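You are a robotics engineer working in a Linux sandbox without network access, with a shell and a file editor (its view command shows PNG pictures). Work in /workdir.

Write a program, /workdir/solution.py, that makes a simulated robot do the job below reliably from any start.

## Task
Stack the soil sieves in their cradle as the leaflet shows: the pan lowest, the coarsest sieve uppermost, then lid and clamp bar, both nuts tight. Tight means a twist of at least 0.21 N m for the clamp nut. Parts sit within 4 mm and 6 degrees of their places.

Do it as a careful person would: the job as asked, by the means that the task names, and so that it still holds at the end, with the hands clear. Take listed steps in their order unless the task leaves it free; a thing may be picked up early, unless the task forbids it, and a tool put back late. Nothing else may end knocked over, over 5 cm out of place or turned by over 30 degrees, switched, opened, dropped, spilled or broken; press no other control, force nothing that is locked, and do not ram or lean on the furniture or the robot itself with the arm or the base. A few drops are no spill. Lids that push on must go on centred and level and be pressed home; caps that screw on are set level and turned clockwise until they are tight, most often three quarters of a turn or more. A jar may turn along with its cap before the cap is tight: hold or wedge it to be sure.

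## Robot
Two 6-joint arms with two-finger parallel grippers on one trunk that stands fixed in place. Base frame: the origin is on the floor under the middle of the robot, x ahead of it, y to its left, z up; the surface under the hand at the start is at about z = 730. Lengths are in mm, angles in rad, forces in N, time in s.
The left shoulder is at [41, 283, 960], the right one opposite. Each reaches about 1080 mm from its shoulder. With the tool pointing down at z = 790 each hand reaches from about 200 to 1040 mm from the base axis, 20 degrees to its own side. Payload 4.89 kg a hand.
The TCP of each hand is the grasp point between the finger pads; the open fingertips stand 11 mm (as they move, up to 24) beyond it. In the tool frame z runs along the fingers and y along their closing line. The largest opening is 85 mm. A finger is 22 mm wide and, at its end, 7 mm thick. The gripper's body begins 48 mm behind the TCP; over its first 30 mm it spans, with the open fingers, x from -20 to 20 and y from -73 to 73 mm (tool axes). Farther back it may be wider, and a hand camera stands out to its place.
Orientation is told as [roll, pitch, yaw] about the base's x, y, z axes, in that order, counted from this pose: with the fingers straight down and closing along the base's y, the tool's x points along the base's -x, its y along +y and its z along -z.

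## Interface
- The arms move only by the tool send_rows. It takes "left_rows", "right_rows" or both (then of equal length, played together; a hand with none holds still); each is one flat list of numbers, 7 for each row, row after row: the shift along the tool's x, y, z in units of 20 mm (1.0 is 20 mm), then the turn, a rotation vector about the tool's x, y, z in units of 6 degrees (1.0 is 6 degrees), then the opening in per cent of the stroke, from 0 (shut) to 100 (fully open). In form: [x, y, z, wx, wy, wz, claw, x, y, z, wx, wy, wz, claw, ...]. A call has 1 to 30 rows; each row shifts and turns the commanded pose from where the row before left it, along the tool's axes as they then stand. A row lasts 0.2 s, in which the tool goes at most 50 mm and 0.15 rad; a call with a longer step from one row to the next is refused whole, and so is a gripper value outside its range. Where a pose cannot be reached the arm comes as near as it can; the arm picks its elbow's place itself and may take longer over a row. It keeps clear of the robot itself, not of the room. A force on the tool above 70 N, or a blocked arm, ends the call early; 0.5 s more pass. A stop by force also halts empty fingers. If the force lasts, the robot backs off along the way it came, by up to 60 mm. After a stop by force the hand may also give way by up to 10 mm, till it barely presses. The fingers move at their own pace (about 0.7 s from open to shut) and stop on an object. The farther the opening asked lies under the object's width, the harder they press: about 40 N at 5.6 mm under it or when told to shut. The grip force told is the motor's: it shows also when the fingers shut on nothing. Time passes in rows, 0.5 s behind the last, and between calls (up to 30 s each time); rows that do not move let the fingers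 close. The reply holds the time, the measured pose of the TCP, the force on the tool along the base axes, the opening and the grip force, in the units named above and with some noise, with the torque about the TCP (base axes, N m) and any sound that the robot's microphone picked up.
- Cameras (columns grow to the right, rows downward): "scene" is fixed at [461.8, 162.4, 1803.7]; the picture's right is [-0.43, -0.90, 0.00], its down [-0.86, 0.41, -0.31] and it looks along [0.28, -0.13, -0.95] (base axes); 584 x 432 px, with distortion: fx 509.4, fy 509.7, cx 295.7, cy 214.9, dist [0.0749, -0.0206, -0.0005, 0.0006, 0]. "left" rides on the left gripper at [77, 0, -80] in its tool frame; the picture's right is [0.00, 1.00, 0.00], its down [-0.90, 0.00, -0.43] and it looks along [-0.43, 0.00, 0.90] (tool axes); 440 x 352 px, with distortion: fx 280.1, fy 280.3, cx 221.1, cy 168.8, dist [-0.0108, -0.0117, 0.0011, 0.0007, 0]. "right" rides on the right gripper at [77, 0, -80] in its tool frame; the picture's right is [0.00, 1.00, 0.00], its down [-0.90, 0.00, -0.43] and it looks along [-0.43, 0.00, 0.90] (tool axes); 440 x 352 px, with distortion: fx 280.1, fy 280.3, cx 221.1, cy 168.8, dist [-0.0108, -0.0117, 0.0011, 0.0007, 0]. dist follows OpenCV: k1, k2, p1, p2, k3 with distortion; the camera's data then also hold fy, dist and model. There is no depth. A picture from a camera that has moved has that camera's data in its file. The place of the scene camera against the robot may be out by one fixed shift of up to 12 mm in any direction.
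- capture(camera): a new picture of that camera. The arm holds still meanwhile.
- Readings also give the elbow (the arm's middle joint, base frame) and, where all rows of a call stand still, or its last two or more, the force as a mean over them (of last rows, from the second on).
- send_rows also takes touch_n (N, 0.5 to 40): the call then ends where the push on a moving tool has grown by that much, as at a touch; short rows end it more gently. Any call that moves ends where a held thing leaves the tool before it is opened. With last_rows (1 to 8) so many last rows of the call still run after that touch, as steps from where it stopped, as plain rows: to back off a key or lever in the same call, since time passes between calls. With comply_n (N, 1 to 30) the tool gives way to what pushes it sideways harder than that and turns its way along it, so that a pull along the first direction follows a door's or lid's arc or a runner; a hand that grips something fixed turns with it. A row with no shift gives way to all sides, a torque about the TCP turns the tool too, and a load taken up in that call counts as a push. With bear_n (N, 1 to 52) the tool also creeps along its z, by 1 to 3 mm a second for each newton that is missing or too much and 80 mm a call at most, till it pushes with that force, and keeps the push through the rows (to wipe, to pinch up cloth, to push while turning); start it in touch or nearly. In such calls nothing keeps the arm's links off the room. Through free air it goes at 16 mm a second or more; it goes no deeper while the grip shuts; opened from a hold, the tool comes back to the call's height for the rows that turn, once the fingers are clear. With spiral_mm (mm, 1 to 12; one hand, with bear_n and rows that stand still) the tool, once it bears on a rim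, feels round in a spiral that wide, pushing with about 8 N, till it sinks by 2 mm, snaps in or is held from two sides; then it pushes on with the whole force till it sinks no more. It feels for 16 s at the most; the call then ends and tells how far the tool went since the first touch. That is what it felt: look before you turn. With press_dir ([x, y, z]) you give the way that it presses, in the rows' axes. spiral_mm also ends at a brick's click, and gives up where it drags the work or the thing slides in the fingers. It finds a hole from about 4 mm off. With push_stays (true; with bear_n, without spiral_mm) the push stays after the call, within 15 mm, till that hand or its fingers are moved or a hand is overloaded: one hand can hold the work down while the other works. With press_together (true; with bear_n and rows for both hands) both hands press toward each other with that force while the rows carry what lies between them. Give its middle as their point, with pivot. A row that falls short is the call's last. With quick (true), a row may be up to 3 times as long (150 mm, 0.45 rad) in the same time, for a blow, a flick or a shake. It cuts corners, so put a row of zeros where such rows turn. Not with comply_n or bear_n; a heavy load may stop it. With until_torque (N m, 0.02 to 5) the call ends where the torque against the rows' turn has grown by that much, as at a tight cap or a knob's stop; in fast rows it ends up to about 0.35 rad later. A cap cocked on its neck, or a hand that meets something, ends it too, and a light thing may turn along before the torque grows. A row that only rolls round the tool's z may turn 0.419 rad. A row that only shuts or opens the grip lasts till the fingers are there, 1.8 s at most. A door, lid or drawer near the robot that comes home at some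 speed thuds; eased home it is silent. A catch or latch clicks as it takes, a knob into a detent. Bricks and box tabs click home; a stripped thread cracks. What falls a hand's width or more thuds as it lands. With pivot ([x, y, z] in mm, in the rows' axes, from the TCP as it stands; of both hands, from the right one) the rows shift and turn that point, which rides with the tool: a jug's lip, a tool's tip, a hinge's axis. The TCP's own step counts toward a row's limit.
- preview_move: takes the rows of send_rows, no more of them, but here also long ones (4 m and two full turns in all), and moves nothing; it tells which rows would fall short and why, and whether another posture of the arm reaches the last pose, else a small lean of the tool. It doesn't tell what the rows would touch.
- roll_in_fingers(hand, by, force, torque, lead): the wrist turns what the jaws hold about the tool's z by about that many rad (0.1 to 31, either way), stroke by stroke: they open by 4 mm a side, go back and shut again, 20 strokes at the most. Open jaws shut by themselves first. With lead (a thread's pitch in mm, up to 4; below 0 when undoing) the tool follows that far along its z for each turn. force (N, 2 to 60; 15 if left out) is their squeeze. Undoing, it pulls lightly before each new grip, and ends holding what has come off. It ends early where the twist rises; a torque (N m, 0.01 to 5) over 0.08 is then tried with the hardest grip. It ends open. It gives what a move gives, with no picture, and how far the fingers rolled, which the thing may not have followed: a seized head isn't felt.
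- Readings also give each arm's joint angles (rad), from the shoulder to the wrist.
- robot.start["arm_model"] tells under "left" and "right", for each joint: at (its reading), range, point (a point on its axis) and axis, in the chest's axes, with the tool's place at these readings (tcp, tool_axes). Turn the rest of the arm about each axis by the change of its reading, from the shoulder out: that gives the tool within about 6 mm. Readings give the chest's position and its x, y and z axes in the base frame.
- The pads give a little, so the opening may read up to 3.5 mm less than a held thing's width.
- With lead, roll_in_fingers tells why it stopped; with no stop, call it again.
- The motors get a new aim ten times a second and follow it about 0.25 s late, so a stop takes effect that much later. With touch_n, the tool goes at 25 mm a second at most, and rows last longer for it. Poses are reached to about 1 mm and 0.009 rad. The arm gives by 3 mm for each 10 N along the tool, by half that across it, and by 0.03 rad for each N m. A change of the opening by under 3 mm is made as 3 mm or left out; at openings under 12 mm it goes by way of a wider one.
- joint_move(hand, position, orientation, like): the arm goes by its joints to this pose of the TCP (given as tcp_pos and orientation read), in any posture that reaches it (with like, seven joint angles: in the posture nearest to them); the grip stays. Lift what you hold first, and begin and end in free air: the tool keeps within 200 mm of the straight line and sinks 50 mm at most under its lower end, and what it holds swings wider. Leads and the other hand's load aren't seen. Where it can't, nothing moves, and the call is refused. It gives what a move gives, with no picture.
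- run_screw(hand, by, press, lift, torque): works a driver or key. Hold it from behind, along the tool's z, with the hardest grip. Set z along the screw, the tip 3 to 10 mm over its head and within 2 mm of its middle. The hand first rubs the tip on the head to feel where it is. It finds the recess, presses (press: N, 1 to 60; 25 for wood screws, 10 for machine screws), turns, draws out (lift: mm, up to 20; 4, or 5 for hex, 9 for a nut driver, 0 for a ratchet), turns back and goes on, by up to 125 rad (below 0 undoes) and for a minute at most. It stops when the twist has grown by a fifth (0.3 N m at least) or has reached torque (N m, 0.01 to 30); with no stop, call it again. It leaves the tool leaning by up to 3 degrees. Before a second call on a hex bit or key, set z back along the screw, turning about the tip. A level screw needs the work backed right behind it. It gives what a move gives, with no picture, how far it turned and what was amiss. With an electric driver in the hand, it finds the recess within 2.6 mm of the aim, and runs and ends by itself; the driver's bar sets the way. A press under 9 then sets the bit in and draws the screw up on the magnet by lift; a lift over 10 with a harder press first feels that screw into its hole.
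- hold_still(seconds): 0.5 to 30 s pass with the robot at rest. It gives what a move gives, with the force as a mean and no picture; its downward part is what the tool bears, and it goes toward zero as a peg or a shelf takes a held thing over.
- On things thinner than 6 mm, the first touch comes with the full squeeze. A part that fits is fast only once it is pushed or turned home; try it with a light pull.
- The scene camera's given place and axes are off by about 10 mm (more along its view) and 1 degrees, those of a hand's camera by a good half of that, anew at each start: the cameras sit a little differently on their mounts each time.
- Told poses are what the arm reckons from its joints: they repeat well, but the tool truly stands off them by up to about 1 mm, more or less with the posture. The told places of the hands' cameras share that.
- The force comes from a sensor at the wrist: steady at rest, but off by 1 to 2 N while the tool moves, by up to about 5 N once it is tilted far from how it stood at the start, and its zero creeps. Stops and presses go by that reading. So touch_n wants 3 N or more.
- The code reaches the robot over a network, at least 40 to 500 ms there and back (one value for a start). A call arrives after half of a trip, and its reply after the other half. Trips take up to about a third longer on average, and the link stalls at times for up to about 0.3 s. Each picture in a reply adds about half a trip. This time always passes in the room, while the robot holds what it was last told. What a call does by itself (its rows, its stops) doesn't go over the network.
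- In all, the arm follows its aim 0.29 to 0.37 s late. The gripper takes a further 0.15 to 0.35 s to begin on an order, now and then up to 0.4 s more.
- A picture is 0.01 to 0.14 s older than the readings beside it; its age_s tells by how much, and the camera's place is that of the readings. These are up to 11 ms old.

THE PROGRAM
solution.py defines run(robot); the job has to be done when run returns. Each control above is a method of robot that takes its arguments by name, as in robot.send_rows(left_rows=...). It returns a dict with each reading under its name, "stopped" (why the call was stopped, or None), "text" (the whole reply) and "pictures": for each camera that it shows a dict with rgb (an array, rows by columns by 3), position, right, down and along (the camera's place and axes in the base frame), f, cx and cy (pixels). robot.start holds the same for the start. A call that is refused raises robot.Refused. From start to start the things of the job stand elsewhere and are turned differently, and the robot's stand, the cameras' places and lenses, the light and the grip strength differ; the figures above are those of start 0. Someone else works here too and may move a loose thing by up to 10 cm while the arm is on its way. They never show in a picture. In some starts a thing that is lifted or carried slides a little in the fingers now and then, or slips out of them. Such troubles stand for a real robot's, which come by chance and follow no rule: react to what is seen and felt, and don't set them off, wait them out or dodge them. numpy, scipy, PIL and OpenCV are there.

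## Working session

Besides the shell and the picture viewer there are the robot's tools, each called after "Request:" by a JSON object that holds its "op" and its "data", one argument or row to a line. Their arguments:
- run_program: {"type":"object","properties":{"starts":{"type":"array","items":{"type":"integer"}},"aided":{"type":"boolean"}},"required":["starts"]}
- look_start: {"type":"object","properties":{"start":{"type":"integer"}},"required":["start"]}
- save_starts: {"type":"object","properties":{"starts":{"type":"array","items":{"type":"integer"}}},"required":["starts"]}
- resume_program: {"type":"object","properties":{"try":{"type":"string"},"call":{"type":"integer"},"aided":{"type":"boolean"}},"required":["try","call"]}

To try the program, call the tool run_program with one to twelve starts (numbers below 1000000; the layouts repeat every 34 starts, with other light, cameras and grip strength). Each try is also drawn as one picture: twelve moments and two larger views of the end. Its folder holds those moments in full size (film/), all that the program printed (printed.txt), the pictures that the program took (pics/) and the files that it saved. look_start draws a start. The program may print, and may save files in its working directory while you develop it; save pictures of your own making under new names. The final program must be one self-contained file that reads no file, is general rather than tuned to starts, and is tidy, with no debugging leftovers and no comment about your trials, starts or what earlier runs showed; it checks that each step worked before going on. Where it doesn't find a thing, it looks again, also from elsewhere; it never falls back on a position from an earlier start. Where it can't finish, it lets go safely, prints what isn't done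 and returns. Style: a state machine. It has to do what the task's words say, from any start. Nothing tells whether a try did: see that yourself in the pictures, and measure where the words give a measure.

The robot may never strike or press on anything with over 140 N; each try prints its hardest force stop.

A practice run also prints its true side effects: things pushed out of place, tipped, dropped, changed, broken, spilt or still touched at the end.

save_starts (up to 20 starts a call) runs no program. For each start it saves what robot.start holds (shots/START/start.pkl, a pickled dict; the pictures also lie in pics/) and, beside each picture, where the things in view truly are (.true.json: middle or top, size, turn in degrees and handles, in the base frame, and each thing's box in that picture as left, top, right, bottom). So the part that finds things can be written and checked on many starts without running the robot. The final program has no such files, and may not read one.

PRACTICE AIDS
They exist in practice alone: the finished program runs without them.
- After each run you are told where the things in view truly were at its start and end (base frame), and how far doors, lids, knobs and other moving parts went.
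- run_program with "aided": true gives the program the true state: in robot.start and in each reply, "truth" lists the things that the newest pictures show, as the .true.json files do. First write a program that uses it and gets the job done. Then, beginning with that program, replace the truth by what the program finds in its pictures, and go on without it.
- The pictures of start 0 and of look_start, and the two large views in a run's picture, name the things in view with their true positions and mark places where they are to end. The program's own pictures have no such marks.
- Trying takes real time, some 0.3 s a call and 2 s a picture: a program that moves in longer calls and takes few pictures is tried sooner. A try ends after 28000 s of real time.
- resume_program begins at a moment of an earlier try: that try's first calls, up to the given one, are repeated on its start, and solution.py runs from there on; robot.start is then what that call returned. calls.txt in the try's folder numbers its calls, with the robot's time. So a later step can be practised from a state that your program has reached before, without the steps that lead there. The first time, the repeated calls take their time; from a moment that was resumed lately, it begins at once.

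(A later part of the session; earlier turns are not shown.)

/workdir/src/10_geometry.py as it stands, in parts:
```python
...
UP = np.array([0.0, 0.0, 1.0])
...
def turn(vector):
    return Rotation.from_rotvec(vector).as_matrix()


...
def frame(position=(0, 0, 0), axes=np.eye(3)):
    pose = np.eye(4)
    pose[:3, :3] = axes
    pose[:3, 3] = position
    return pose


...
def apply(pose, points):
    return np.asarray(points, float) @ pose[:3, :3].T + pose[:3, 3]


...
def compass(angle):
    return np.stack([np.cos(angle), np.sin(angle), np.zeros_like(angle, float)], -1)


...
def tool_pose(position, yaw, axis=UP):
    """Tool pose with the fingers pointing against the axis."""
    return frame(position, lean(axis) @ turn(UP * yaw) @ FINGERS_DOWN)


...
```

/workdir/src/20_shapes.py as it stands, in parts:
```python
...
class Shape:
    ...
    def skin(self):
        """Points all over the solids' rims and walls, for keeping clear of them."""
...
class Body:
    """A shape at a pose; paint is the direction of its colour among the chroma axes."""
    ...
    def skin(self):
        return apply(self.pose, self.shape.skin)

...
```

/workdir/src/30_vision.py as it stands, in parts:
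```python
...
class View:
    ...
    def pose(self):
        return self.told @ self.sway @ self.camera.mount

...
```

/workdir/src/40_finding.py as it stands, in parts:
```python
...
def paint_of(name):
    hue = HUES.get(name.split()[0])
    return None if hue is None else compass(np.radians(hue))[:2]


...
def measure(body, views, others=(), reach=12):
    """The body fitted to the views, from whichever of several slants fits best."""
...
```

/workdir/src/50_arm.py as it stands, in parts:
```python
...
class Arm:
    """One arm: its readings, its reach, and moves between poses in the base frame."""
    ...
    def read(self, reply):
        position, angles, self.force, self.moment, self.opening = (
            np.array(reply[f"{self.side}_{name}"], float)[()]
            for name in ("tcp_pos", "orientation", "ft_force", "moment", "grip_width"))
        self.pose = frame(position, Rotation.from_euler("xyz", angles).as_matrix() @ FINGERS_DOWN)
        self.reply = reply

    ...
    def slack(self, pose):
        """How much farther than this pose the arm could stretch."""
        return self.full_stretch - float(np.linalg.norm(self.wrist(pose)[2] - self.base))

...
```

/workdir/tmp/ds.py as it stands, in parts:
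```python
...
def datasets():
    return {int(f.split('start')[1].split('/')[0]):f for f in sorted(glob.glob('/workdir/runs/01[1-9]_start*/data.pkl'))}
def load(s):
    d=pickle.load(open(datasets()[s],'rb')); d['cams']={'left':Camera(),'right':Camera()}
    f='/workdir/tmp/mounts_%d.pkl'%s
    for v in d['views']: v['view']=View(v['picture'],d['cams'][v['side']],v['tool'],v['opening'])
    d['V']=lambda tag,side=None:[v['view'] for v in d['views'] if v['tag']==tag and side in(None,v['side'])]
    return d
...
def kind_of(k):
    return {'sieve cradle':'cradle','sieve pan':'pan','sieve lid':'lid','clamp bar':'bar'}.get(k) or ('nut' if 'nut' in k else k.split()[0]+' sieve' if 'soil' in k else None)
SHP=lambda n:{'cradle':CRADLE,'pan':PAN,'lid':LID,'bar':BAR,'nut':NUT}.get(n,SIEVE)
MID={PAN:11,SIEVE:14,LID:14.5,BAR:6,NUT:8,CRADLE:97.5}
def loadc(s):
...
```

```bash
cd /workdir && cat tmp/exp_head.py tmp/e4.py tmp/e5.py; echo ------; cat tmp/e3.py; echo -----; cat tmp/e6.py
```

```text
import pickle
np.set_printoptions(precision=2,suppress=True,linewidth=160)
def st(a,msg=''):
    print('%-14s %s t=%.1f pos %s aimerr %s rot %s F %s M %s w %.1f g %.1f stop %s'%(msg,a.side[0],a.reply['clock'],a.pose[:3,3],a.pose[:3,3]-a.aim[:3,3],turn_between(a.aim,a.pose)*1000,a.force,a.moment,a.opening,a.reply[a.side+"_grasp_force"],a.reply['stopped']))
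def extra(a):
    print('    |',' | '.join(l for l in a.reply['text'].split('\n') if not l.startswith(('left_','right_','chest','clock'))))
NCAP=[0]
def snap(a,name):
    r=a.robot.capture(camera=a.side); NCAP[0]+=1; r['tool']=a.pose; r['opening']=a.opening
    pickle.dump(r,open('cap_%03d_%s.pkl'%(NCAP[0],name),'wb'))
def tr(a,*names):
    for t in a.robot.capture(camera='scene')['truth']:
        if any(n in t['name'] for n in names): print('    truth',t['name'],t['centre'],t['yaw'],t['tilt'],t['foot_top_z'])
def P(x,y,z,yaw=0,axis=UP): return tool_pose(np.array([x,y,z],float),yaw,unit(np.array(axis,float)))
def paint_of(v,pose):
    px=v.project(apply(pose,38.5*compass(np.linspace(0,6.28,40))+UP*27.5))
    c=np.median(v.sample(px[None])[0],0); return unit(CHROMA@c)
def show(p): return '%s tilt %.1f yaw %.1f'%(np.round(p[:3,3],2),np.degrees(tilt_of(p)),np.degrees(yaw_of(p)))
def arms0(robot):
    L,R=Arm(robot,'left'),Arm(robot,'right')
    R.mount[:]=frame([-3.487,-3.573,-2.688],turn(np.array([4.809,-1.673,-1.728])/1000))
    L.mount[:]=frame([2.381,-0.366,-9.48],turn(np.array([-2.81,3.212,3.354])/1000))
    for a in (L,R): a.claw=a.opening/85*100 if a.opening>84 or a.reply[a.side+"_grasp_force"]<5 else 0
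    return L,R
def measure(a,shape,pose,h,tilted=False,yaws=(0,1.0)):
    c=apply(pose,UP*h); vs=[]
    for y in yaws:
        a.go(tool_pose(c+UP*65+compass(np.array(y))*0,y)); vs.append(a.look())
    pt=paint_of(vs[0],pose) if shape is SIEVE else None
    best=None
    for t in ([0] if not tilted else np.arange(6)*1.047):
        p=frame(c,turn(compass(np.array(t*1.))*np.radians(tilted))@pose[:3,:3])@frame(-UP*h)
        b=fit(Body(shape,p,pt),vs,(5,5,5,.2,.2,1e-4 if shape is not BAR else .05),reaches=(12,8,6,4,3,2,2))
        if best is None or b.match>best.match: best=b
    print('measured',show(best.pose),'%.2f'%best.match)
    return best
def run(robot):
    L,R=arms0(robot)
    T={t['name'].replace(' soil sieve',''):t for t in robot.start['truth']}
    CR={L:np.array([776.27,-43.09,730]),R:np.array([776.25,-42.46,730])}; cy=np.radians(-81.4)
    park={L:P(560,380,1000),R:P(560,-400,1000)}
    L.go(park[L]);R.go(park[R])
    seq=[('sieve pan',L,PAN,11,12,(0,0)),('yellow',R,SIEVE,14,28,(0,0)),('blue',L,SIEVE,14,50,(0,0)),('red',R,SIEVE,14,72,(0,0)),('green',L,SIEVE,14,94,(0,0)),('orange',R,SIEVE,14,116,(0,0)),('purple',L,SIEVE,14,138,(0,0)),('sieve lid',R,LID,14.5,160,(0,0)),('clamp bar',L,BAR,6,171,(0,0))]
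    for name,a,shape,h,z,off in seq:
        t=T[name]; print('=====',name)
        pose=frame(np.array(t['centre'])-UP*h,turn(UP*np.radians(t['yaw'])) if shape is BAR else np.eye(3))
        a.go(P(*t['centre'][:2],860))
        b=measure(a,shape,pose,h,t['tilt'],(0,1.0 if a is R else -1.0))
        tip={PAN:9,SIEVE:10,LID:14,BAR:1}[shape]; w={PAN:80,SIEVE:80,LID:18,BAR:34}[shape]
        op=min(85,w+20); a.grip(op)
        g=tool_pose(apply(b.pose,UP*(tip+finger_reach(w))),0 if shape is not BAR else yaw_of(b.pose),b.pose[:3,2])
        a.go(g@frame((0,0,-35))); 
        a.go(g,pace=5,touch_n=4); st(a,'down'); snap(a,name[-4:]+'_at')
        a.grip(0); st(a,'shut'); extra(a)
        held=inverse(a.pose)@b.pose
        a.go(moved(a.aim,UP*40),pace=10); a.rest(); st(a,'lifted')
        v=a.look(); snap(a,name[-4:]+'_held')
        hb=fit(b.at(a.pose@held),[v],(2,2,2,.05,.05,1e-4 if shape is not BAR else .02))
        h2=inverse(a.pose)@hb.pose
        F=frame(axes=FINGERS_DOWN)
        print('held',show(F@held),'->',show(F@h2),'%.2f'%hb.match)
        ty=cy+np.pi/4 if shape is not BAR else cy-yaw_of(F@h2)
        seat=CR[a]+UP*z+np.r_[off,0]
        g=tool_pose(np.zeros(3),ty); g[:3,3]=seat-g[:3,:3]@np.array([h2[0,3],h2[1,3],held[2,3]])
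        hi=g.copy(); hi[2,3]=975
        up=a.aim.copy(); up[2,3]=850
        a.go(up,P(720,260 if a is L else -300,975),hi,pace=30); st(a,'over'); extra(a); snap(a,name[-4:]+'_over')
        a.go(moved(g,UP*(14 if shape is not BAR else 32)),pace=25); st(a,'above'); snap(a,name[-4:]+'_above')
        a.go(moved(g,-UP*3),pace=2,touch_n=4); st(a,'touch'); print('   over seat',a.pose[:3,3]-g[:3,3]); extra(a)
        snap(a,name[-4:]+'_set')
        a.grip(op); st(a,'open')
        up=a.aim.copy(); up[2,3]=hi[2,3]
        a.go(up,pace=25); st(a,'up'); snap(a,name[-4:]+'_after'); tr(a,name,'cradle')
        a.grip(85)
        a.go(park[a])
def settle(a,goal,n=4):
    for k in range(n):
        e=goal[:3,3]-a.pose[:3,3]; r=turn_between(a.pose,goal)
        print('     settle',e,r*1000)
        if np.linalg.norm(e[:2])<0.3 and np.linalg.norm(r)<0.005: break
        a.play([moved(a.aim,e,r)])
def run(robot):
    L,R=arms0(robot); a=R
    CR=np.array([776.25,-42.46,730]); cy=np.radians(-81.4)
    pose=frame([945,-238,738]); a.grip(50)
    a.go(P(800,-238,900),P(900,-238,850))
    vs=[]
    for y in (0,1.0):
        a.go(P(930,-238,800,y)); vs.append(a.look()); snap(a,'nut')
    b=fit(Body(NUT,pose),vs,(5,5,5,.1,.1,1e-4)); print(show(b.pose),b.match)
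    g=tool_pose(b.pose[:3,3]+UP*(5+finger_reach(30)),0)
    a.go(moved(g,UP*20)); settle(a,moved(g,UP*20))
    a.go(moved(a.aim,-UP*20),pace=4,touch_n=4); st(a,'down'); snap(a,'at')
    a.grip(0); st(a,'shut'); held=inverse(a.pose)@b.pose
    a.go(moved(a.aim,UP*20),pace=10); a.rest(); st(a,'lifted')
    v=a.look(); snap(a,'held')
    hb=fit(b.at(a.pose@held),[v],(2,2,2,.03,.03,1e-4)); h2=inverse(a.pose)@hb.pose; F=frame(axes=FINGERS_DOWN)
    print('held',show(F@held),'->',show(F@h2),'%.2f'%hb.match)
    post=CR+66*compass(np.array(cy))+UP*195
    g=tool_pose(np.zeros(3),0); g[:3,3]=post-g[:3,:3]@h2[:3,3]
    a.go(P(750,-238,850),P(750,-238,975),moved(g,UP*20)); snap(a,'over')
    a.go(moved(g,UP*5)); settle(a,moved(g,UP*5)); snap(a,'above')
    a.go(moved(a.aim,-UP*20),pace=1.5,touch_n=4); st(a,'touch'); print('   over top',a.pose[:3,3]-g[:3,3]); extra(a); snap(a,'set'); tr(a,'nut','cradle','bar')
    a.rest(); st(a,'rest')
    for k in range(6):
        a.read(robot.roll_in_fingers(hand='right',by=6.28 if k<2 else 25,lead=1.25,torque=0.3,force=15)); a.aim=a.pose
        st(a,'rolled'); extra(a); print({k:v for k,v in a.reply.items() if not k.startswith(('left_','right_','chest','text','truth','pictures'))}); print('   over top',a.pose[:3,3]-g[:3,3]); snap(a,'roll'); tr(a,'nut','cradle','bar')
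        if k>=2 and a.reply['stopped']: break
    a.grip(60); a.go(moved(a.aim,UP*30)); snap(a,'after')
------
def run(robot):
    L,R=arms0(robot)
    T={t['name'].replace(' soil sieve',''):t for t in robot.start['truth']}
    CR={L:np.array([776.27,-43.09,730]),R:np.array([776.25,-42.46,730])}; cy=np.radians(-81.4)
    park={L:P(560,380,1000),R:P(560,-400,1000)}
    L.go(park[L]);R.go(park[R])
    seq=[('sieve pan',L,PAN,11,12,(0,0)),('yellow',R,SIEVE,14,28,(0,0)),('blue',L,SIEVE,14,50,(1,0)),('red',R,SIEVE,14,72,(0,0)),('green',L,SIEVE,14,94,(0,1.5)),('orange',R,SIEVE,14,116,(2,0)),('purple',L,SIEVE,14,138,(0,0)),('sieve lid',R,LID,14.5,160,(0,0)),('clamp bar',L,BAR,6,171,(0,0))]
    for name,a,shape,h,z,off in seq:
        t=T[name]; print('=====',name)
        pose=frame(np.array(t['centre'])-UP*h,turn(UP*np.radians(t['yaw'])) if shape is BAR else np.eye(3))
        a.go(P(*t['centre'][:2],900))
        b=measure(a,shape,pose,h,t['tilt'],(0,1.0 if a is R else -1.0))
        tip={PAN:9,SIEVE:10,LID:14,BAR:1}[shape]; w={PAN:80,SIEVE:80,LID:18,BAR:34}[shape]
        op=min(85,w+20); a.grip(op)
        yaw=0 if shape is not BAR else np.radians(t['yaw'])
        g=tool_pose(apply(b.pose,UP*(tip+finger_reach(w))),yaw if shape is not BAR else yaw_of(b.pose),b.pose[:3,2])
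        a.go(g@frame((0,0,-35))); 
        a.go(g,pace=5,touch_n=4); st(a,'down'); snap(a,name[-4:]+'_at')
        a.grip(0); st(a,'shut'); extra(a)
        held=inverse(a.pose)@b.pose
        a.go(moved(a.aim,UP*40),pace=10); a.rest(); st(a,'lifted')
        v=a.look(); v.screens=[Body(fingers_shape(a.opening),a.pose)]; snap(a,name[-4:]+'_held')
        hb=fit(b.at(a.pose@held),[v],(2,2,2,.05,.05,1e-4 if shape is not BAR else .02))
        h2=inverse(a.pose)@hb.pose
        F=frame(axes=FINGERS_DOWN)
        print('held',show(F@held),'->',show(F@h2),'%.2f'%hb.match)
        ty=cy+np.pi/4 if shape is not BAR else cy
        seat=CR[a]+UP*z+np.r_[off,0]
        g=tool_pose(np.zeros(3),ty); g[:3,3]=seat-g[:3,:3]@np.array([h2[0,3],h2[1,3],held[2,3]])
        hi=g.copy(); hi[2,3]=max(975,g[2,3]+50)
        up=a.aim.copy(); up[2,3]=hi[2,3]
        a.go(up,hi,pace=30); st(a,'over'); snap(a,name[-4:]+'_over')
        a.go(moved(g,UP*(14 if shape is not BAR else 34)),pace=25); st(a,'above'); snap(a,name[-4:]+'_above')
        a.go(moved(g,-UP*3),pace=2,touch_n=4); st(a,'touch'); print('   over seat',a.pose[:3,3]-g[:3,3]); extra(a)
        a.rest(); st(a,'rest')
        a.play([a.aim]*8,bear_n=8); st(a,'bear');  print('   over seat',a.pose[:3,3]-g[:3,3]); extra(a)
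        snap(a,name[-4:]+'_set')
        a.grip(op); st(a,'open')
        up=a.aim.copy(); up[2,3]=hi[2,3]
        a.go(up,pace=25); st(a,'up'); snap(a,name[-4:]+'_after'); tr(a,name,'cradle')
        a.grip(85)
        a.go(park[a])
-----
SH={'pan':(PAN,11),'soil':(SIEVE,14),'lid':(LID,14.5),'bar':(BAR,6),'nut':(NUT,8),'cradle':(CRADLE,97.5)}
def run(robot):
    L,R=Arm(robot,'left'),Arm(robot,'right'); D=[]; T={}
    rng=np.random.default_rng(0)
    def note(tr):
        for t in tr:
            if 'nut' in t['name'] and any('nut' in k and np.linalg.norm(np.subtract(u['centre'],t['centre']))<15 for k,u in T.items()): continue
            k=t['name'] if 'nut' not in t['name'] else 'clamp nut %d'%sum('nut' in k for k in T)
            T.setdefault(k,t)
    note(robot.start['truth'])
    def shot(a,tag):
        r=robot.capture(camera=a.side); note(r['truth'])
        D.append(dict(tag=tag,side=a.side,picture=r['pictures'][a.side],tool=a.pose,opening=a.opening,truth=r['truth']))
    park={a:P(540,470*a.outward,1030) for a in (L,R)}
    for a in (L,R): a.go(park[a])
    for a in (L,R):
        for x,y,le in ((620,470,0),(620,190,0),(810,190,.2),(810,470,.2)):
            ok=a.go(P(x,y*a.outward,1030,0,(-le,0,1))); shot(a,'survey')
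            if not ok: st(a,'SURVEY FAIL')
        a.go(park[a])
    B={}
    for k,t in T.items():
        for n,(sh,h) in SH.items():
            if n in k.split(): B[k]=Body(sh,frame(np.array(t['centre'])-UP*h,turn(UP*np.radians(t['yaw']))))
    print([(t['centre'],t['size'],t['yaw'],t['foot_top_z']) for k,t in T.items() if 'leaf' in k],list(T))
    for a in (L,R):
        room=Room(a,730,B.values()); c=B['sieve cradle'].pose[:3,3]+UP*60+np.r_[rng.normal(0,5,2),0]
        hd=a.heading(tool_pose(c,0))
        for b,s,d in ((-110,18,310),(-55,38,320),(0,18,310),(0,48,330),(55,38,320),(110,18,310)):
            for s2 in (s,s+10,s+20,s+30):
                p=a.viewpoint(c,hd+np.radians(b),np.radians(s2),d)
                if a.reaches(p) and room.gap(p)>25 and p[0,3]<930: break
            else: print('no view',a.side,b); continue
            if not a.go(*room.route(p)): st(a,'CAL FAIL'); extra(a)
            shot(a,'cradle')
        for k,b in B.items():
            if 'cradle' in k or b.pose[1,3]*a.outward<0: continue
            c=np.array(T[k]['centre'])+np.r_[rng.normal(0,4,2),0]; hd=a.heading(tool_pose(c,0))
            d={NUT:145,BAR:200}.get(b.shape,170); n=0
            for opts in ((-70,-55,-40,-25),(0,10,-10),(70,55,40,25)):
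                for bb,s in [(bb,s) for bb in opts for s in (28,38)]:
                    p=a.viewpoint(c,hd+np.radians(bb),np.radians(s),d)
                    if a.reaches(p) and room.gap(p)>25: break
                else: print('no view',k,opts); continue
                if not a.go(*room.route(p)): st(a,'FAIL '+k); extra(a)
                shot(a,k)
        a.go(*room.route(park[a]))
    pickle.dump(dict(views=D,truth=T,start={k:v for k,v in robot.start.items()}),open('data.pkl','wb'))
```

View /workdir/start0/pics/000_scene.png

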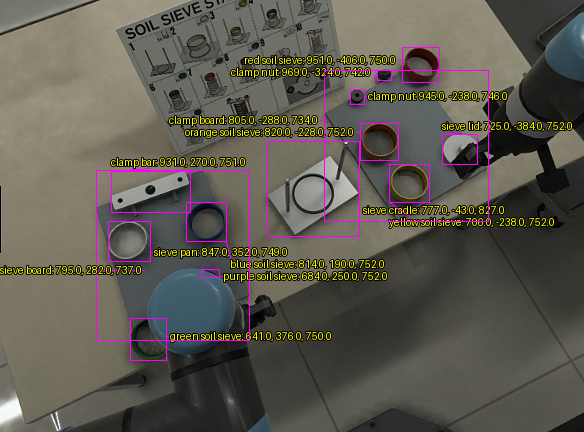

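```bash
cd /workdir && ls runs/007_start14 runs/006_start0 shots | head -60; cat runs/007_start14/printed.txt | cut -c1-220 | head -60; cat tmp/e2.py; cat tmp/lay.py
```

```text
runs/006_start0:
calls.txt
cap_001_ring.pkl
cap_002_ring.pkl
film
film.png
pics
printed.txt
solution.py

runs/007_start14:
calls.txt
cap_001_post.pkl
cap_002_post.pkl
cap_003_post.pkl
film
film.png
pics
printed.txt
solution.py

shots:
0
1
10
11
12
13
14
15
16
17
18
19
2
20
21
22
23
3
4
5
6
7
8
9
               l t=6.3 pos [766.5  -0.5 831.2] aimerr [-0.13 -0.54 -0.17] rot [ 3.34 -0.25  1.72] F [-0.3 -1.4  3. ] M [0.15 0.3  0.16] w 50.4 g 0.0 stop None
at             l t=11.2 pos [855.9  -0.4 790.9] aimerr [-0.73 -0.44 -0.47] rot [3.35 1.75 1.71] F [-0.6 -1.5  3.3] M [0.15 0.29 0.17] w 50.4 g 0.1 stop None
shut           l t=13.1 pos [855.7   0.  790.7] aimerr [-0.93 -0.04 -0.67] rot [4.69 1.75 3.2 ] F [-0.6  0.8  3.3] M [0.13 0.3  0.17] w 7.6 g 30.8 stop None
drag           l t=15.3 pos [837.    0.3 789.1] aimerr [ 0.37  0.26 -2.27] rot [2.68 1.76 4.97] F [ 3.3 -0.4  2.9] M [0.05 0.26 0.12] w 8.0 g 31.1 stop None
    truth sieve cradle [874.0, -62.0, 827.0] 110.0 0 [730.0, 925.0]
drag           l t=17.4 pos [816.3  -0.8 788.3] aimerr [-0.33 -0.84 -3.07] rot [2.02 5.76 1.22] F [ 2.7 -2.7  2.4] M [0.04 0.38 0.08] w 8.0 g 30.7 stop None
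    truth sieve cradle [863.0, -60.0, 827.0] 117.0 0 [730.0, 925.0]
drag           l t=19.5 pos [796.3  -1.2 787.7] aimerr [-0.33 -1.24 -3.67] rot [ 2.03  6.76 -0.78] F [ 1.8 -3.2  1.8] M [0.07 0.4  0.03] w 8.0 g 30.3 stop None
    truth sieve cradle [851.0, -57.0, 827.0] 123.0 0 [730.0, 925.0]
drag           l t=21.5 pos [776.2  -0.9 787.4] aimerr [0. 0. 0.] rot [0. 0. 0.] F [ 3.9 -3.3  1.7] M [0.17 0.45 0.06] w 8.0 g 30.3 stop None
    truth sieve cradle [838.0, -53.0, 827.0] 129.0 0 [730.0, 925.0]
drag           l t=23.6 pos [756.3  -0.9 787.2] aimerr [ 0.1  0.  -0.2] rot [-0.01 -2.    0.  ] F [ 4.6 -4.   2. ] M [0.15 0.4  0.11] w 7.6 g 30.6 stop None
    truth sieve cradle [825.0, -49.0, 827.0] 134.0 0 [730.0, 925.0]
drag           l t=25.7 pos [737.1  -0.2 787.6] aimerr [0.9 0.7 0.2] rot [-0.01 -2.    3.  ] F [ 3.9 -2.6  2.2] M [0.09 0.35 0.09] w 7.6 g 31.2 stop None
    truth sieve cradle [809.0, -44.0, 827.0] 138.0 0 [730.0, 925.0]
drag           l t=27.8 pos [717.5  -0.6 787.5] aimerr [1.3 0.3 0.1] rot [-0.01 -2.    2.  ] F [ 4.  -2.5  2.3] M [0.19 0.39 0.17] w 7.6 g 30.9 stop None
    truth sieve cradle [794.0, -41.0, 827.0] 142.0 0 [730.0, 925.0]
open           l t=29.7 pos [716.2  -0.7 789.9] aimerr [0.  0.2 2.5] rot [ -5.38 -11.99   2.07] F [-0.2 -0.6  3.1] M [0.08 0.3  0.08] w 50.0 g 0.1 stop None
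               l t=30.9 pos [645.7  -0.  829.1] aimerr [-0.5  0.9  1.7] rot [ -6.72 -11.99   0.59] F [-0.3 -1.5  2.7] M [0.19 0.26 0.15] w 49.6 g 0.0 stop None
               l t=32.5 pos [614.4   0.6 979. ] aimerr [-1.8  1.5  1.6] rot [-3.39 -8.99 -0.7 ] F [-0.5 -0.9  2.6] M [0.11 0.22 0.1 ] w 50.0 g 0.0 stop None
    truth sieve cradle [796.0, -41.0, 827.0] 142.0 0 [730.0, 925.0]
def run(robot):
    L,R=Arm(robot,'left'),Arm(robot,'right')
    t=[t for t in robot.start['truth'] if 'cradle' in t['name']][0]
    c=np.array(t['centre']); u=compass(np.radians(np.array(t['yaw'])))
    post=min((c+k*66*u for k in(-1,1)),key=lambda p:p[0]); post[2]=730+52
    A,B=(L,R) if post[1]>0 else (R,L)
    B.go(P(500,420*(1 if B is L else -1),1050))
    th=np.radians(48); ax=np.array([-np.sin(th),0,np.cos(th)])
    g=tool_pose(post-ax*-14,0,ax)
    A.grip(50)
    A.go(moved(g,(-90,0,200)),moved(g,(-90,0,40))); st(A); snap(A,'post')
    A.go(g,pace=8,touch_n=5); st(A,'at'); snap(A,'post')
    A.grip(0); st(A,'shut'); snap(A,'post')
    for k in range(7):
        A.go(moved(A.aim,(-20,0,0)),pace=4); st(A,'drag'); tr(A,'cradle')
    A.grip(50); st(A,'open')
    A.go(moved(A.aim,(-70,0,40))); st(A)
    A.go(moved(A.aim,(-30,0,150))); st(A)
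    tr(A,'cradle')
import json,numpy as np,pickle,cv2
def things(s):
    T={}
    for c in ['scene','left','right']:
        for t in json.load(open(f'/workdir/shots/{s}/pics/000_{c}.true.json'))['things']: T[(t['name'],tuple(t['centre']))]=t
    return list(T.values())
def stretch(p,side):
    w=np.array([p[0]-60,p[1]-420*side]); r=np.sqrt(w@w-134**2)
    return np.hypot(r-100,p[2]+242-960)
if __name__=='__main__':
  ims=[]
  for s in range(24):
    T=things(s); c=[t for t in T if t['name']=='sieve cradle'][0]
    a=np.radians(c['yaw']); P=[np.array(c['centre'][:2])+k*66*np.array([np.cos(a),np.sin(a)]) for k in(-1,1)]
    far=[(t['name'],round(min(stretch([*t['centre'][:2],770],k) for k in(1,-1)))) for t in T if 'board' not in t['name'] and 'cradle' not in t['name'] and 'leaf' not in t['name']]
    st=pickle.load(open(f'shots/{s}/start.pkl','rb'))
    print(s,c['centre'][:2],c['yaw'],'L/R',[round(stretch([*c['centre'][:2],965],k)) for k in(1,-1)],'posts',[round(min(stretch([*p,945],k) for k in(1,-1))) for p in P],[f for f in far if f[1]>790],[(t['centre'],t['size'],t['yaw']) for t in T if 'leaf' in t['name']],st['left_tcp_pos'],st['right_tcp_pos'])
    im=np.full((270,480,3),255,np.uint8); f=lambda x,y:(int(240-y*.4),int(270-(x-550)*.4))
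    for t in sorted(T,key=lambda t:-t['size'][0]):
        col=dict(yellow=(0,200,220),blue=(255,0,0),red=(0,0,255),green=(0,160,0),orange=(0,128,255),purple=(160,0,160)).get(t['name'].split()[0],(90,90,90))
        x,y=t['centre'][:2]; a=np.radians(t['yaw']); u=np.array([np.cos(a),np.sin(a)]); v=u[::-1]*(-1,1)
        if t['size'][0]==t['size'][1]: cv2.circle(im,f(x,y),int(t['size'][0]*.2),col,1,cv2.LINE_AA)
        else:
            sx,sy=t['size'][:2]
            if 'board' in t['name']: sx,sy=sy,sx
            cv2.polylines(im,[np.array([f(*(np.array([x,y])+i*u*sx/2+j*v*sy/2)) for i,j in((1,1),(1,-1),(-1,-1),(-1,1))])],True,col,1,cv2.LINE_AA)
    cv2.putText(im,str(s),(5,20),0,.6,(0,0,0)); cv2.circle(im,f(770,0),2,(0,0,255),-1); ims.append(im)
  cv2.imwrite('tmp/a.png',np.vstack([np.hstack(ims[i:i+4]) for i in range(0,24,4)]))
```

```bash
cd /workdir && python3 tmp/lay.py | cut -c1-150
```

```text
0 [777.0, -43.0] -81.0 L/R [783, 741] posts [736, 717] [('clamp nut', 795), ('clamp nut', 806)] [] [552.0, 217.4, 1042.4] [612.7, -247.4, 1068.6]
1 [860.0, -37.0] 51.0 L/R [848, 815] posts [752, 855] [('clamp nut', 805), ('clamp nut', 802)] [] [585.3, 272.9, 1009.7] [701.9, -287.7, 1028.6]
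2 [822.0, 55.0] -171.0 L/R [775, 826] posts [822, 717] [('red soil sieve', 815), ('clamp bar', 828)] [] [662.5, 290.2, 1071.4] [405.8, -583.0, 1111.7]
3 [763.0, -48.0] 139.0 L/R [774, 727] posts [746, 700] [] [] [673.1, 340.2, 1015.7] [510.3, -231.8, 1054.8]
4 [874.0, -2.0] -5.0 L/R [844, 842] posts [779, 892] [] [] [562.6, 227.9, 1086.2] [617.3, -156.7, 985.0]
5 [780.0, 39.0] -114.0 L/R [746, 783] posts [737, 725] [] [] [562.1, 364.6, 1066.0] [642.7, -191.1, 1079.6]
6 [877.0, -58.0] -125.0 L/R [873, 822] posts [871, 762] [('clamp nut', 818)] [] [608.7, 382.6, 1058.0] [662.3, -291.0, 979.6]
7 [874.0, 6.0] 25.0 L/R [840, 846] posts [776, 876] [] [] [568.4, 250.8, 1082.7] [580.2, -174.9, 1006.8]
8 [801.0, -93.0] -120.0 L/R [829, 741] posts [787, 684] [('clamp bar', 834), ('clamp nut', 835), ('clamp nut', 809)] [] [623.2, 248.2, 1023.2] [608.0,
9 [869.0, 48.0] 145.0 L/R [818, 861] posts [876, 750] [('clamp nut', 794)] [] [695.7, 399.4, 1061.2] [539.8, -152.0, 1022.3]
10 [742.0, -82.0] -142.0 L/R [776, 695] posts [750, 626] [('clamp nut', 792)] [] [640.1, 242.4, 1050.4] [529.0, -184.0, 1027.6]
11 [833.0, -50.0] -97.0 L/R [832, 786] posts [802, 748] [('clamp nut', 795)] [] [673.8, 389.2, 1083.2] [578.8, -162.6, 994.2]
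12 [743.0, -51.0] 100.0 L/R [760, 709] posts [685, 710] [('clamp bar', 794)] [] [723.8, 337.0, 1007.4] [609.4, -286.1, 1063.1]
13 [736.0, -72.0] 156.0 L/R [766, 694] posts [728, 649] [] [] [628.8, 334.0, 1070.2] [402.1, -601.4, 1008.5]
14 [883.0, -64.0] 104.0 L/R [881, 824] posts [811, 831] [] [] [601.0, 279.7, 1008.7] [571.2, -289.7, 996.7]
15 [794.0, -138.0] 120.0 L/R [849, 719] posts [724, 705] [('clamp bar', 812)] [] [578.8, 159.9, 994.7] [662.2, -313.6, 1011.8]
16 [777.0, 108.0] 65.0 L/R [714, 818] posts [709, 712] [] [] [565.4, 429.0, 1084.4] [662.5, -189.7, 1005.5]
17 [865.0, -98.0] 93.0 L/R [883, 796] posts [772, 813] [('clamp nut', 792)] [] [616.1, 220.1, 1045.6] [591.2, -298.8, 1009.4]
18 [919.0, 45.0] -116.0 L/R [864, 902] posts [863, 845] [('clamp bar', 807)] [] [635.2, 377.5, 1059.3] [587.3, -168.2, 1056.7]
19 [811.0, -95.0] 113.0 L/R [838, 749] posts [745, 746] [] [] [521.6, 204.8, 1082.0] [675.4, -257.3, 999.3]
20 [770.0, 30.0] -98.0 L/R [741, 771] posts [715, 725] [('clamp nut', 806)] [] [478.0, 351.1, 1085.6] [543.5, -138.0, 1046.2]
21 [835.0, -36.0] -55.0 L/R [827, 794] posts [763, 800] [('clamp bar', 847), ('clamp nut', 792), ('clamp nut', 791)] [] [511.1, 229.9, 1028.6] [520.5,
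22 [748.0, -39.0] 69.0 L/R [758, 719] posts [665, 740] [('clamp nut', 807)] [] [681.9, 360.5, 984.7] [561.2, -257.0, 1039.9]
23 [885.0, -137.0] 65.0 L/R [920, 801] posts [752, 841] [('clamp bar', 830), ('clamp nut', 834), ('clamp nut', 810)] [] [535.7, 164.8, 1003.7] [536.0,
```

View /workdir/tmp/a.png

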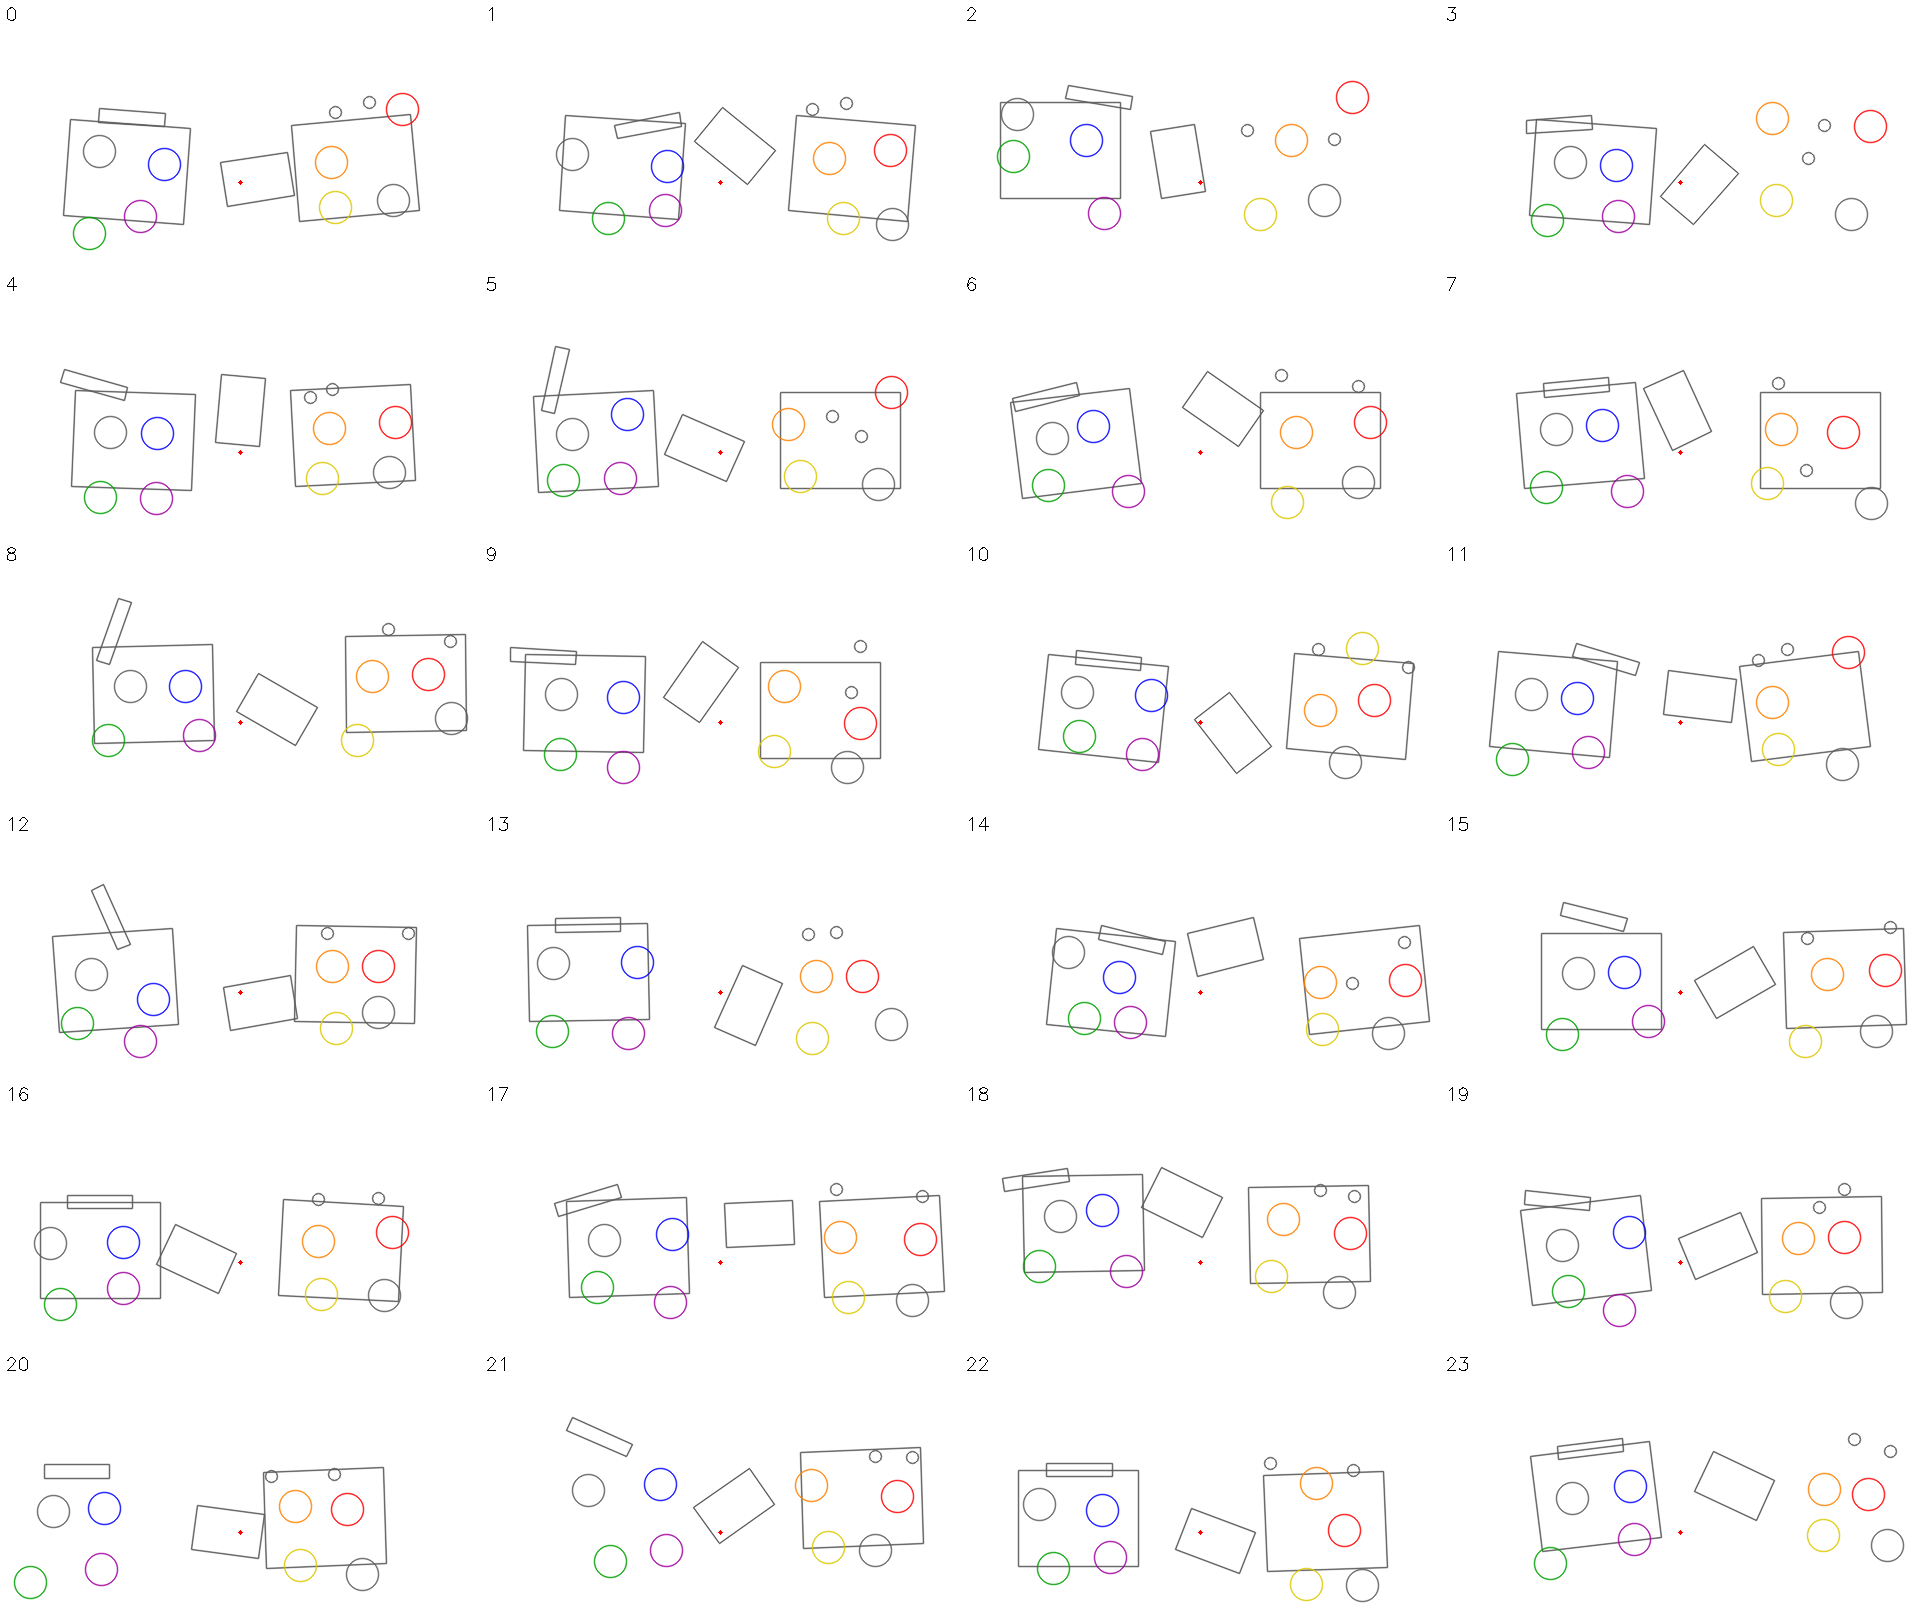

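```bash
cd /workdir && cat > tmp/c6.py <<'E'
exec(open('/workdir/tmp/ds.py').read())
for s in sorted(datasets()):
    d=pickle.load(open(datasets()[s],'rb')); T=d['truth']
    L=[t for k,t in T.items() if 'leaf' in k]
    if s==1: print(L, [k for k in T])
    for l in L:
        c=np.array(l['centre']); a=np.radians(l['yaw']); 
        u=compass(np.array(a)); n=np.array([u[1],-u[0],0]) 
        if l['size'][0]<l['size'][1]: u,n=n,u
        if n[0]<0:n=-n
        dep=min(l['size'][:2]); out=[]
        for k,t in T.items():
            nm=kind_of(k)
            if not nm: continue
            b=Body(SHP(nm),frame(np.array(t['centre'])-UP*MID[SHP(nm)],turn(UP*np.radians(t['yaw']))))
            p=b.skin-c; m=np.abs(p@u)<max(l['size'][:2])/2+40
            if m.any(): out.append((round(-(p[m]@n).max()-dep/2),nm,round(b.skin[:,0].max())))
        print(s,c,l['size'],l['yaw'],l['tilt'],sorted(out)[:3])
    print('    boards',[(t['centre'][:2],t['size'],t['yaw']) for k,t in T.items() if 'board' in k])
E
python3 tmp/c6.py; cut -c1-260 runs/010_start0/printed.txt | grep -v truth | sed -n 8,40p
```

```text
[{'name': 'leaflet', 'centre': [1086.0, -12.0, 863.0], 'size': [420.0, 193.0, 265.0], 'yaw': -90.0, 'tilt': 0, 'foot_top_z': [730.0, 995.0]}] ['sieve cradle', 'sieve pan', 'yellow soil sieve', 'blue soil sieve', 'red soil sieve', 'green soil sieve', 'orange soil sieve', 'purple soil sieve', 'sieve lid', 'clamp bar', 'clamp nut 0', 'clamp nut 1', 'clamp board', 'sieve board', 'leaflet']
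1 [1086.  -12.  863.] [420.0, 193.0, 265.0] -90.0 0 [(24, 'nut', 966), (33, 'cradle', 956), (46, 'bar', 943)]
    boards [([804.0, -330.0], [240.0, 300.0, 8.0], -95.0), ([807.0, 244.0], [240.0, 300.0, 15.0], -94.0)]
2 [1163.   23.  863.] [420.0, 193.0, 265.0] -84.0 0 [(43, 'bar', 1012), (152, 'cradle', 915), (159, 'blue sieve', 913)]
    boards [([850.0, 350.0], [240.0, 300.0, 15.0], -90.0), ([850.0, -250.0], [240.0, 300.0, 8.0], -90.0)]
3 [1110.  -98.  863.] [420.0, 193.0, 265.0] -84.0 0 [(58, 'orange sieve', 969), (114, 'nut', 926), (145, 'cradle', 863)]
    boards [([795.0, 218.0], [240.0, 300.0, 15.0], -94.0), ([814.0, -364.0], [240.0, 300.0, 8.0], -89.0)]
5 [1090.  -62.  863.] [420.0, 193.0, 265.0] -91.0 0 [(114, 'orange sieve', 878), (116, 'nut', 874), (131, 'cradle', 865)]
    boards [([800.0, -300.0], [240.0, 300.0, 8.0], -90.0), ([796.0, 311.0], [240.0, 300.0, 15.0], -87.0)]
6 [1113.   55.  863.] [420.0, 193.0, 265.0] -86.0 0 [(51, 'cradle', 971), (58, 'nut', 976), (128, 'blue sieve', 873)]
    boards [([800.0, -300.0], [240.0, 300.0, 8.0], -90.0), ([792.0, 310.0], [240.0, 300.0, 15.0], -83.0)]
8 [1158. -155.  863.] [420.0, 193.0, 265.0] -91.0 0 [(41, 'nut', 1017), (135, 'orange sieve', 924), (172, 'cradle', 891)]
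    boards [([840.0, 216.0], [240.0, 300.0, 15.0], -89.0), ([867.0, -415.0], [240.0, 300.0, 8.0], -89.0)]
10 [1103.  -35.  863.] [420.0, 193.0, 265.0] -91.0 0 [(47, 'nut', 967), (72, 'bar', 948), (132, 'blue sieve', 877)]
    boards [([804.0, 241.0], [240.0, 300.0, 15.0], -96.0), ([809.0, -375.0], [240.0, 300.0, 8.0], -95.0)]
12 [1089.  -39.  863.] [420.0, 193.0, 265.0] -93.0 0 [(52, 'nut', 931), (107, 'orange sieve', 875), (176, 'cradle', 812)]
    boards [([799.0, 311.0], [240.0, 300.0, 15.0], -86.0), ([814.0, -289.0], [240.0, 300.0, 8.0], -91.0)]
14 [1098.  -65.  863.] [420.0, 193.0, 265.0] -89.0 0 [(46, 'cradle', 957), (79, 'bar', 935), (158, 'blue sieve', 847)]
    boards [([793.0, 222.0], [240.0, 300.0, 15.0], -96.0), ([800.0, -411.0], [240.0, 300.0, 8.0], -84.0)]
15 [1104. -100.  863.] [420.0, 193.0, 265.0] -91.0 0 [(54, 'bar', 993), (84, 'nut', 920), (122, 'cradle', 884)]
    boards [([804.0, -412.0], [240.0, 300.0, 8.0], -88.0), ([797.0, 197.0], [240.0, 300.0, 15.0], -90.0)]
16 [1093.   88.  863.] [420.0, 193.0, 265.0] -84.0 0 [(34, 'bar', 937), (97, 'nut', 941), (114, 'blue sieve', 860)]
    boards [([798.0, -253.0], [240.0, 300.0, 8.0], -93.0), ([800.0, 350.0], [240.0, 300.0, 15.0], -90.0)]
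18 [1138.  -66.  863.] [420.0, 193.0, 265.0] -94.0 0 [(47, 'cradle', 1006), (62, 'nut', 963), (115, 'orange sieve', 916)]
    boards [([866.0, 291.0], [240.0, 300.0, 15.0], -89.0), ([839.0, -273.0], [240.0, 300.0, 8.0], -89.0)]
21 [1151.  -91.  863.] [420.0, 193.0, 265.0] -86.0 0 [(111, 'blue sieve', 929), (124, 'cradle', 929), (137, 'orange sieve', 927)]
    boards [([855.0, -355.0], [240.0, 300.0, 8.0], -88.0), ([850.0, 250.0], [240.0, 300.0, 15.0], -90.0)]
23 [1156. -140.  863.] [420.0, 193.0, 265.0] -89.0 0 [(88, 'cradle', 971), (140, 'blue sieve', 923), (147, 'orange sieve', 917)]
    boards [([858.0, 210.0], [240.0, 300.0, 15.0], -83.0), ([855.0, -419.0], [240.0, 300.0, 8.0], -92.0)]
held [ -0.32   0.99 -29.91] tilt 0.8 yaw -0.1 -> [ -0.67   0.08 -29.53] tilt 1.0 yaw -0.1 0.84
     settle [ 0.59 -0.5  -0.17] [-1. -0. -2.]
     settle [-0.51  0.   -0.17] [-1. -0. -2.]
     settle [-0.51  0.   -0.07] [-1. -0. -2.]
     settle [0.49 0.4  0.23] [-2.    0.01  7.  ]
touch          r t=337.0 pos [ 786.6 -108.   950.2] aimerr [-0.23 -0.12 -0.05] rot [-2.    3.01  1.  ] F [0.  0.1 0.2] M [0.03 0.01 0.  ] w 30.1 g 40.4 stop stopped in row 9 (right hand): the force on the tool changed by as much as was asked; the commanded pos
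   over top [-0.19 -0.2  -4.33]
    | right joints allow a turn about the tool's z of: [2.793, -3.142] | stopped in row 9 (right hand): the force on the tool changed by as much as was asked; the commanded pose now lies on the row's line, as far along as the tool got
rest           r t=338.3 pos [ 786.6 -108.   950.2] aimerr [-0.23 -0.12 -0.05] rot [-2.    3.01  1.  ] F [0.1 0.  0. ] M [0.03 0.02 0.01] w 30.1 g 39.7 stop None
rolled         r t=369.7 pos [ 786.2 -108.1  949.1] aimerr [0. 0. 0.] rot [0. 0. 0.] F [-0.4  0.2 -0.1] M [-0.02 -0.05  0.  ] w 44.8 g 0.1 stop None
    | fingers rolled: 6.283 | strokes: 4
{'stopped': None, 'clock': 369.7, 'fingers rolled': 6.283, 'strokes': 4}
   over top [-0.59 -0.3  -5.43]
rolled         r t=400.6 pos [ 786.3 -107.8  948.4] aimerr [0. 0. 0.] rot [0. 0. 0.] F [ 0.2  0.  -0.1] M [0.05 0.04 0.  ] w 44.8 g 0.1 stop None
    | fingers rolled: 6.283 | strokes: 4
{'stopped': None, 'clock': 400.6, 'fingers rolled': 6.283, 'strokes': 4}
   over top [-0.49 -0.   -6.13]
rolled         r t=479.8 pos [ 786.4 -107.5  945.3] aimerr [0. 0. 0.] rot [0. 0. 0.] F [-0.3 -0.3 -0.1] M [ 0.05 -0.06  0.  ] w 44.8 g 0.1 stop the twist at the wrist rose to the torque asked for
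    | fingers rolled: 16.371 | strokes: 8 | stopped: the twist at the wrist rose to the torque asked for
{'stopped': 'the twist at the wrist rose to the torque asked for', 'clock': 479.8, 'fingers rolled': 16.371, 'strokes': 8}
   over top [-0.39  0.3  -9.23]
```

```bash
cd /workdir && cat > tmp/c7.py <<'E'
exec(open('/workdir/tmp/ds.py').read())
class Rb: pass
OUT={}
for s in sorted(datasets()):
    d=loadc(s); r=Rb(); r.start=d['start']; A=[Arm(r,'left'),Arm(r,'right')]; o=[]; OUT[s]={}
    for k,u in d['truth'].items():
        n=kind_of(k); vs=d['V'](k)
        if not n: continue
        sh=SHP(n); c=np.array(u['centre'])
        if n=='cradle': OUT[s][k]=frame((*c[:2],730),turn(UP*np.radians(u['yaw']))); continue
        b=measure(Body(sh,frame((*c[:2],737),turn(UP*np.radians(u['yaw']))),paint_of(n)),vs); OUT[s][k]=b.pose
        a=A[int(c[1]<0)]; ax=b.pose[:3,2]; p=apply(b.pose,UP*25)
        sv,sa=a.slack(tool_pose(p,0)),a.slack(tool_pose(p,0,ax))
        if sa<10 or (n in('bar','nut') and u['tilt']>3):
            o.append('%s(%d,%d) t%d dir%d%s slack v%d a%d'%(n[:4],*c[:2],u['tilt'],np.degrees(np.arctan2(ax[1],ax[0])),' yaw%d'%u['yaw'] if n=='bar' else '',sv,sa))
    print(s,' | '.join(o))
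pickle.dump(OUT,open('/workdir/tmp/poses.pkl','wb'))
print(A[0].full_stretch,A[0].hand_length,A[0].link,A[0].offset,A[0].base)
import json
for s in range(24):
    T={}
    for c in ['scene','left','right']:
        for t in json.load(open(f'/workdir/shots/{s}/pics/000_{c}.true.json'))['things']: T[(t['name'],tuple(t['centre']))]=t
    print(s,[(t['centre'],t['yaw'],t['tilt']) for t in T.values() if 'bar' in t['name'] and t['tilt']],end='; ')
E
python3 tmp/c7.py
```

```text
1 bar(911,179) t6 dir-106 yaw-79 slack v40 a40 | nut(967,-316) t31 dir-12 slack v4 a-129 | nut(951,-232) t0 dir29 slack v14 a9
2 red (982,-382) t10 dir-85 slack v3 a0 | bar(981,252) t6 dir-98 yaw-100 slack v-10 a-11 | nut(899,-119) t36 dir69 slack v28 a-77
3 bar(913,302) t6 dir97 yaw-86 slack v64 a70
5 bar(951,412) t5 dir1 yaw167 slack v32 a10
6 bar(908,385) t6 dir108 yaw104 slack v77 a85 | nut(961,-204) t28 dir-1 slack v-9 a-135
8 bar(996,315) t5 dir-4 yaw161 slack v-18 a-40 | nut(1002,-370) t0 dir44 slack v-19 a-21 | nut(971,-526) t0 dir-1 slack v7 a4
10 
12 bar(957,323) t5 dir7 yaw-156 slack v21 a0 | nut(916,-420) t38 dir-100 slack v72 a85
14 
15 bar(957,216) t8 dir25 yaw76 slack v4 a-23
16 
18 bar(975,410) t6 dir99 yaw99 slack v10 a14
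21 bar(1007,301) t22 dir-14 yaw-114 slack v-35 a-138 | nut(957,-482) t28 dir-76 slack v24 a-21
23 bar(977,224) t0 dir75 yaw-83 slack v-13 a-13 | nut(1002,-436) t0 dir65 slack v-16 a-17 | nut(972,-525) t0 dir67 slack v7 a6
817.025387315043 242.07819103227382 99.99486781080992 -134.0166849256394 [ 59.9 420.  960.1]
0 []; 1 [([911.0, 179.0, 750.0], -79.0, 6)]; 2 [([981.0, 252.0, 746.0], -100.0, 6)]; 3 [([913.0, 302.0, 747.0], -86.0, 6)]; 4 [([938.0, 364.0, 746.0], -106.0, 6)]; 5 [([951.0, 412.0, 743.0], 167.0, 5)]; 6 [([908.0, 385.0, 750.0], 104.0, 6)]; 7 []; 8 [([996.0, 315.0, 743.0], 161.0, 5)]; 9 [([934.0, 442.0, 746.0], 87.0, 6)]; 10 []; 11 [([926.0, 185.0, 744.0], -107.0, 6)]; 12 [([957.0, 323.0, 743.0], -156.0, 5)]; 13 []; 14 []; 15 [([957.0, 216.0, 745.0], 76.0, 8)]; 16 []; 17 [([924.0, 330.0, 746.0], -73.0, 6)]; 18 [([975.0, 410.0, 744.0], 99.0, 6)]; 19 [([923.0, 306.0, 750.0], 84.0, 6)]; 20 []; 21 [([1007.0, 301.0, 747.0], -114.0, 22)]; 22 []; 23 []; 
```

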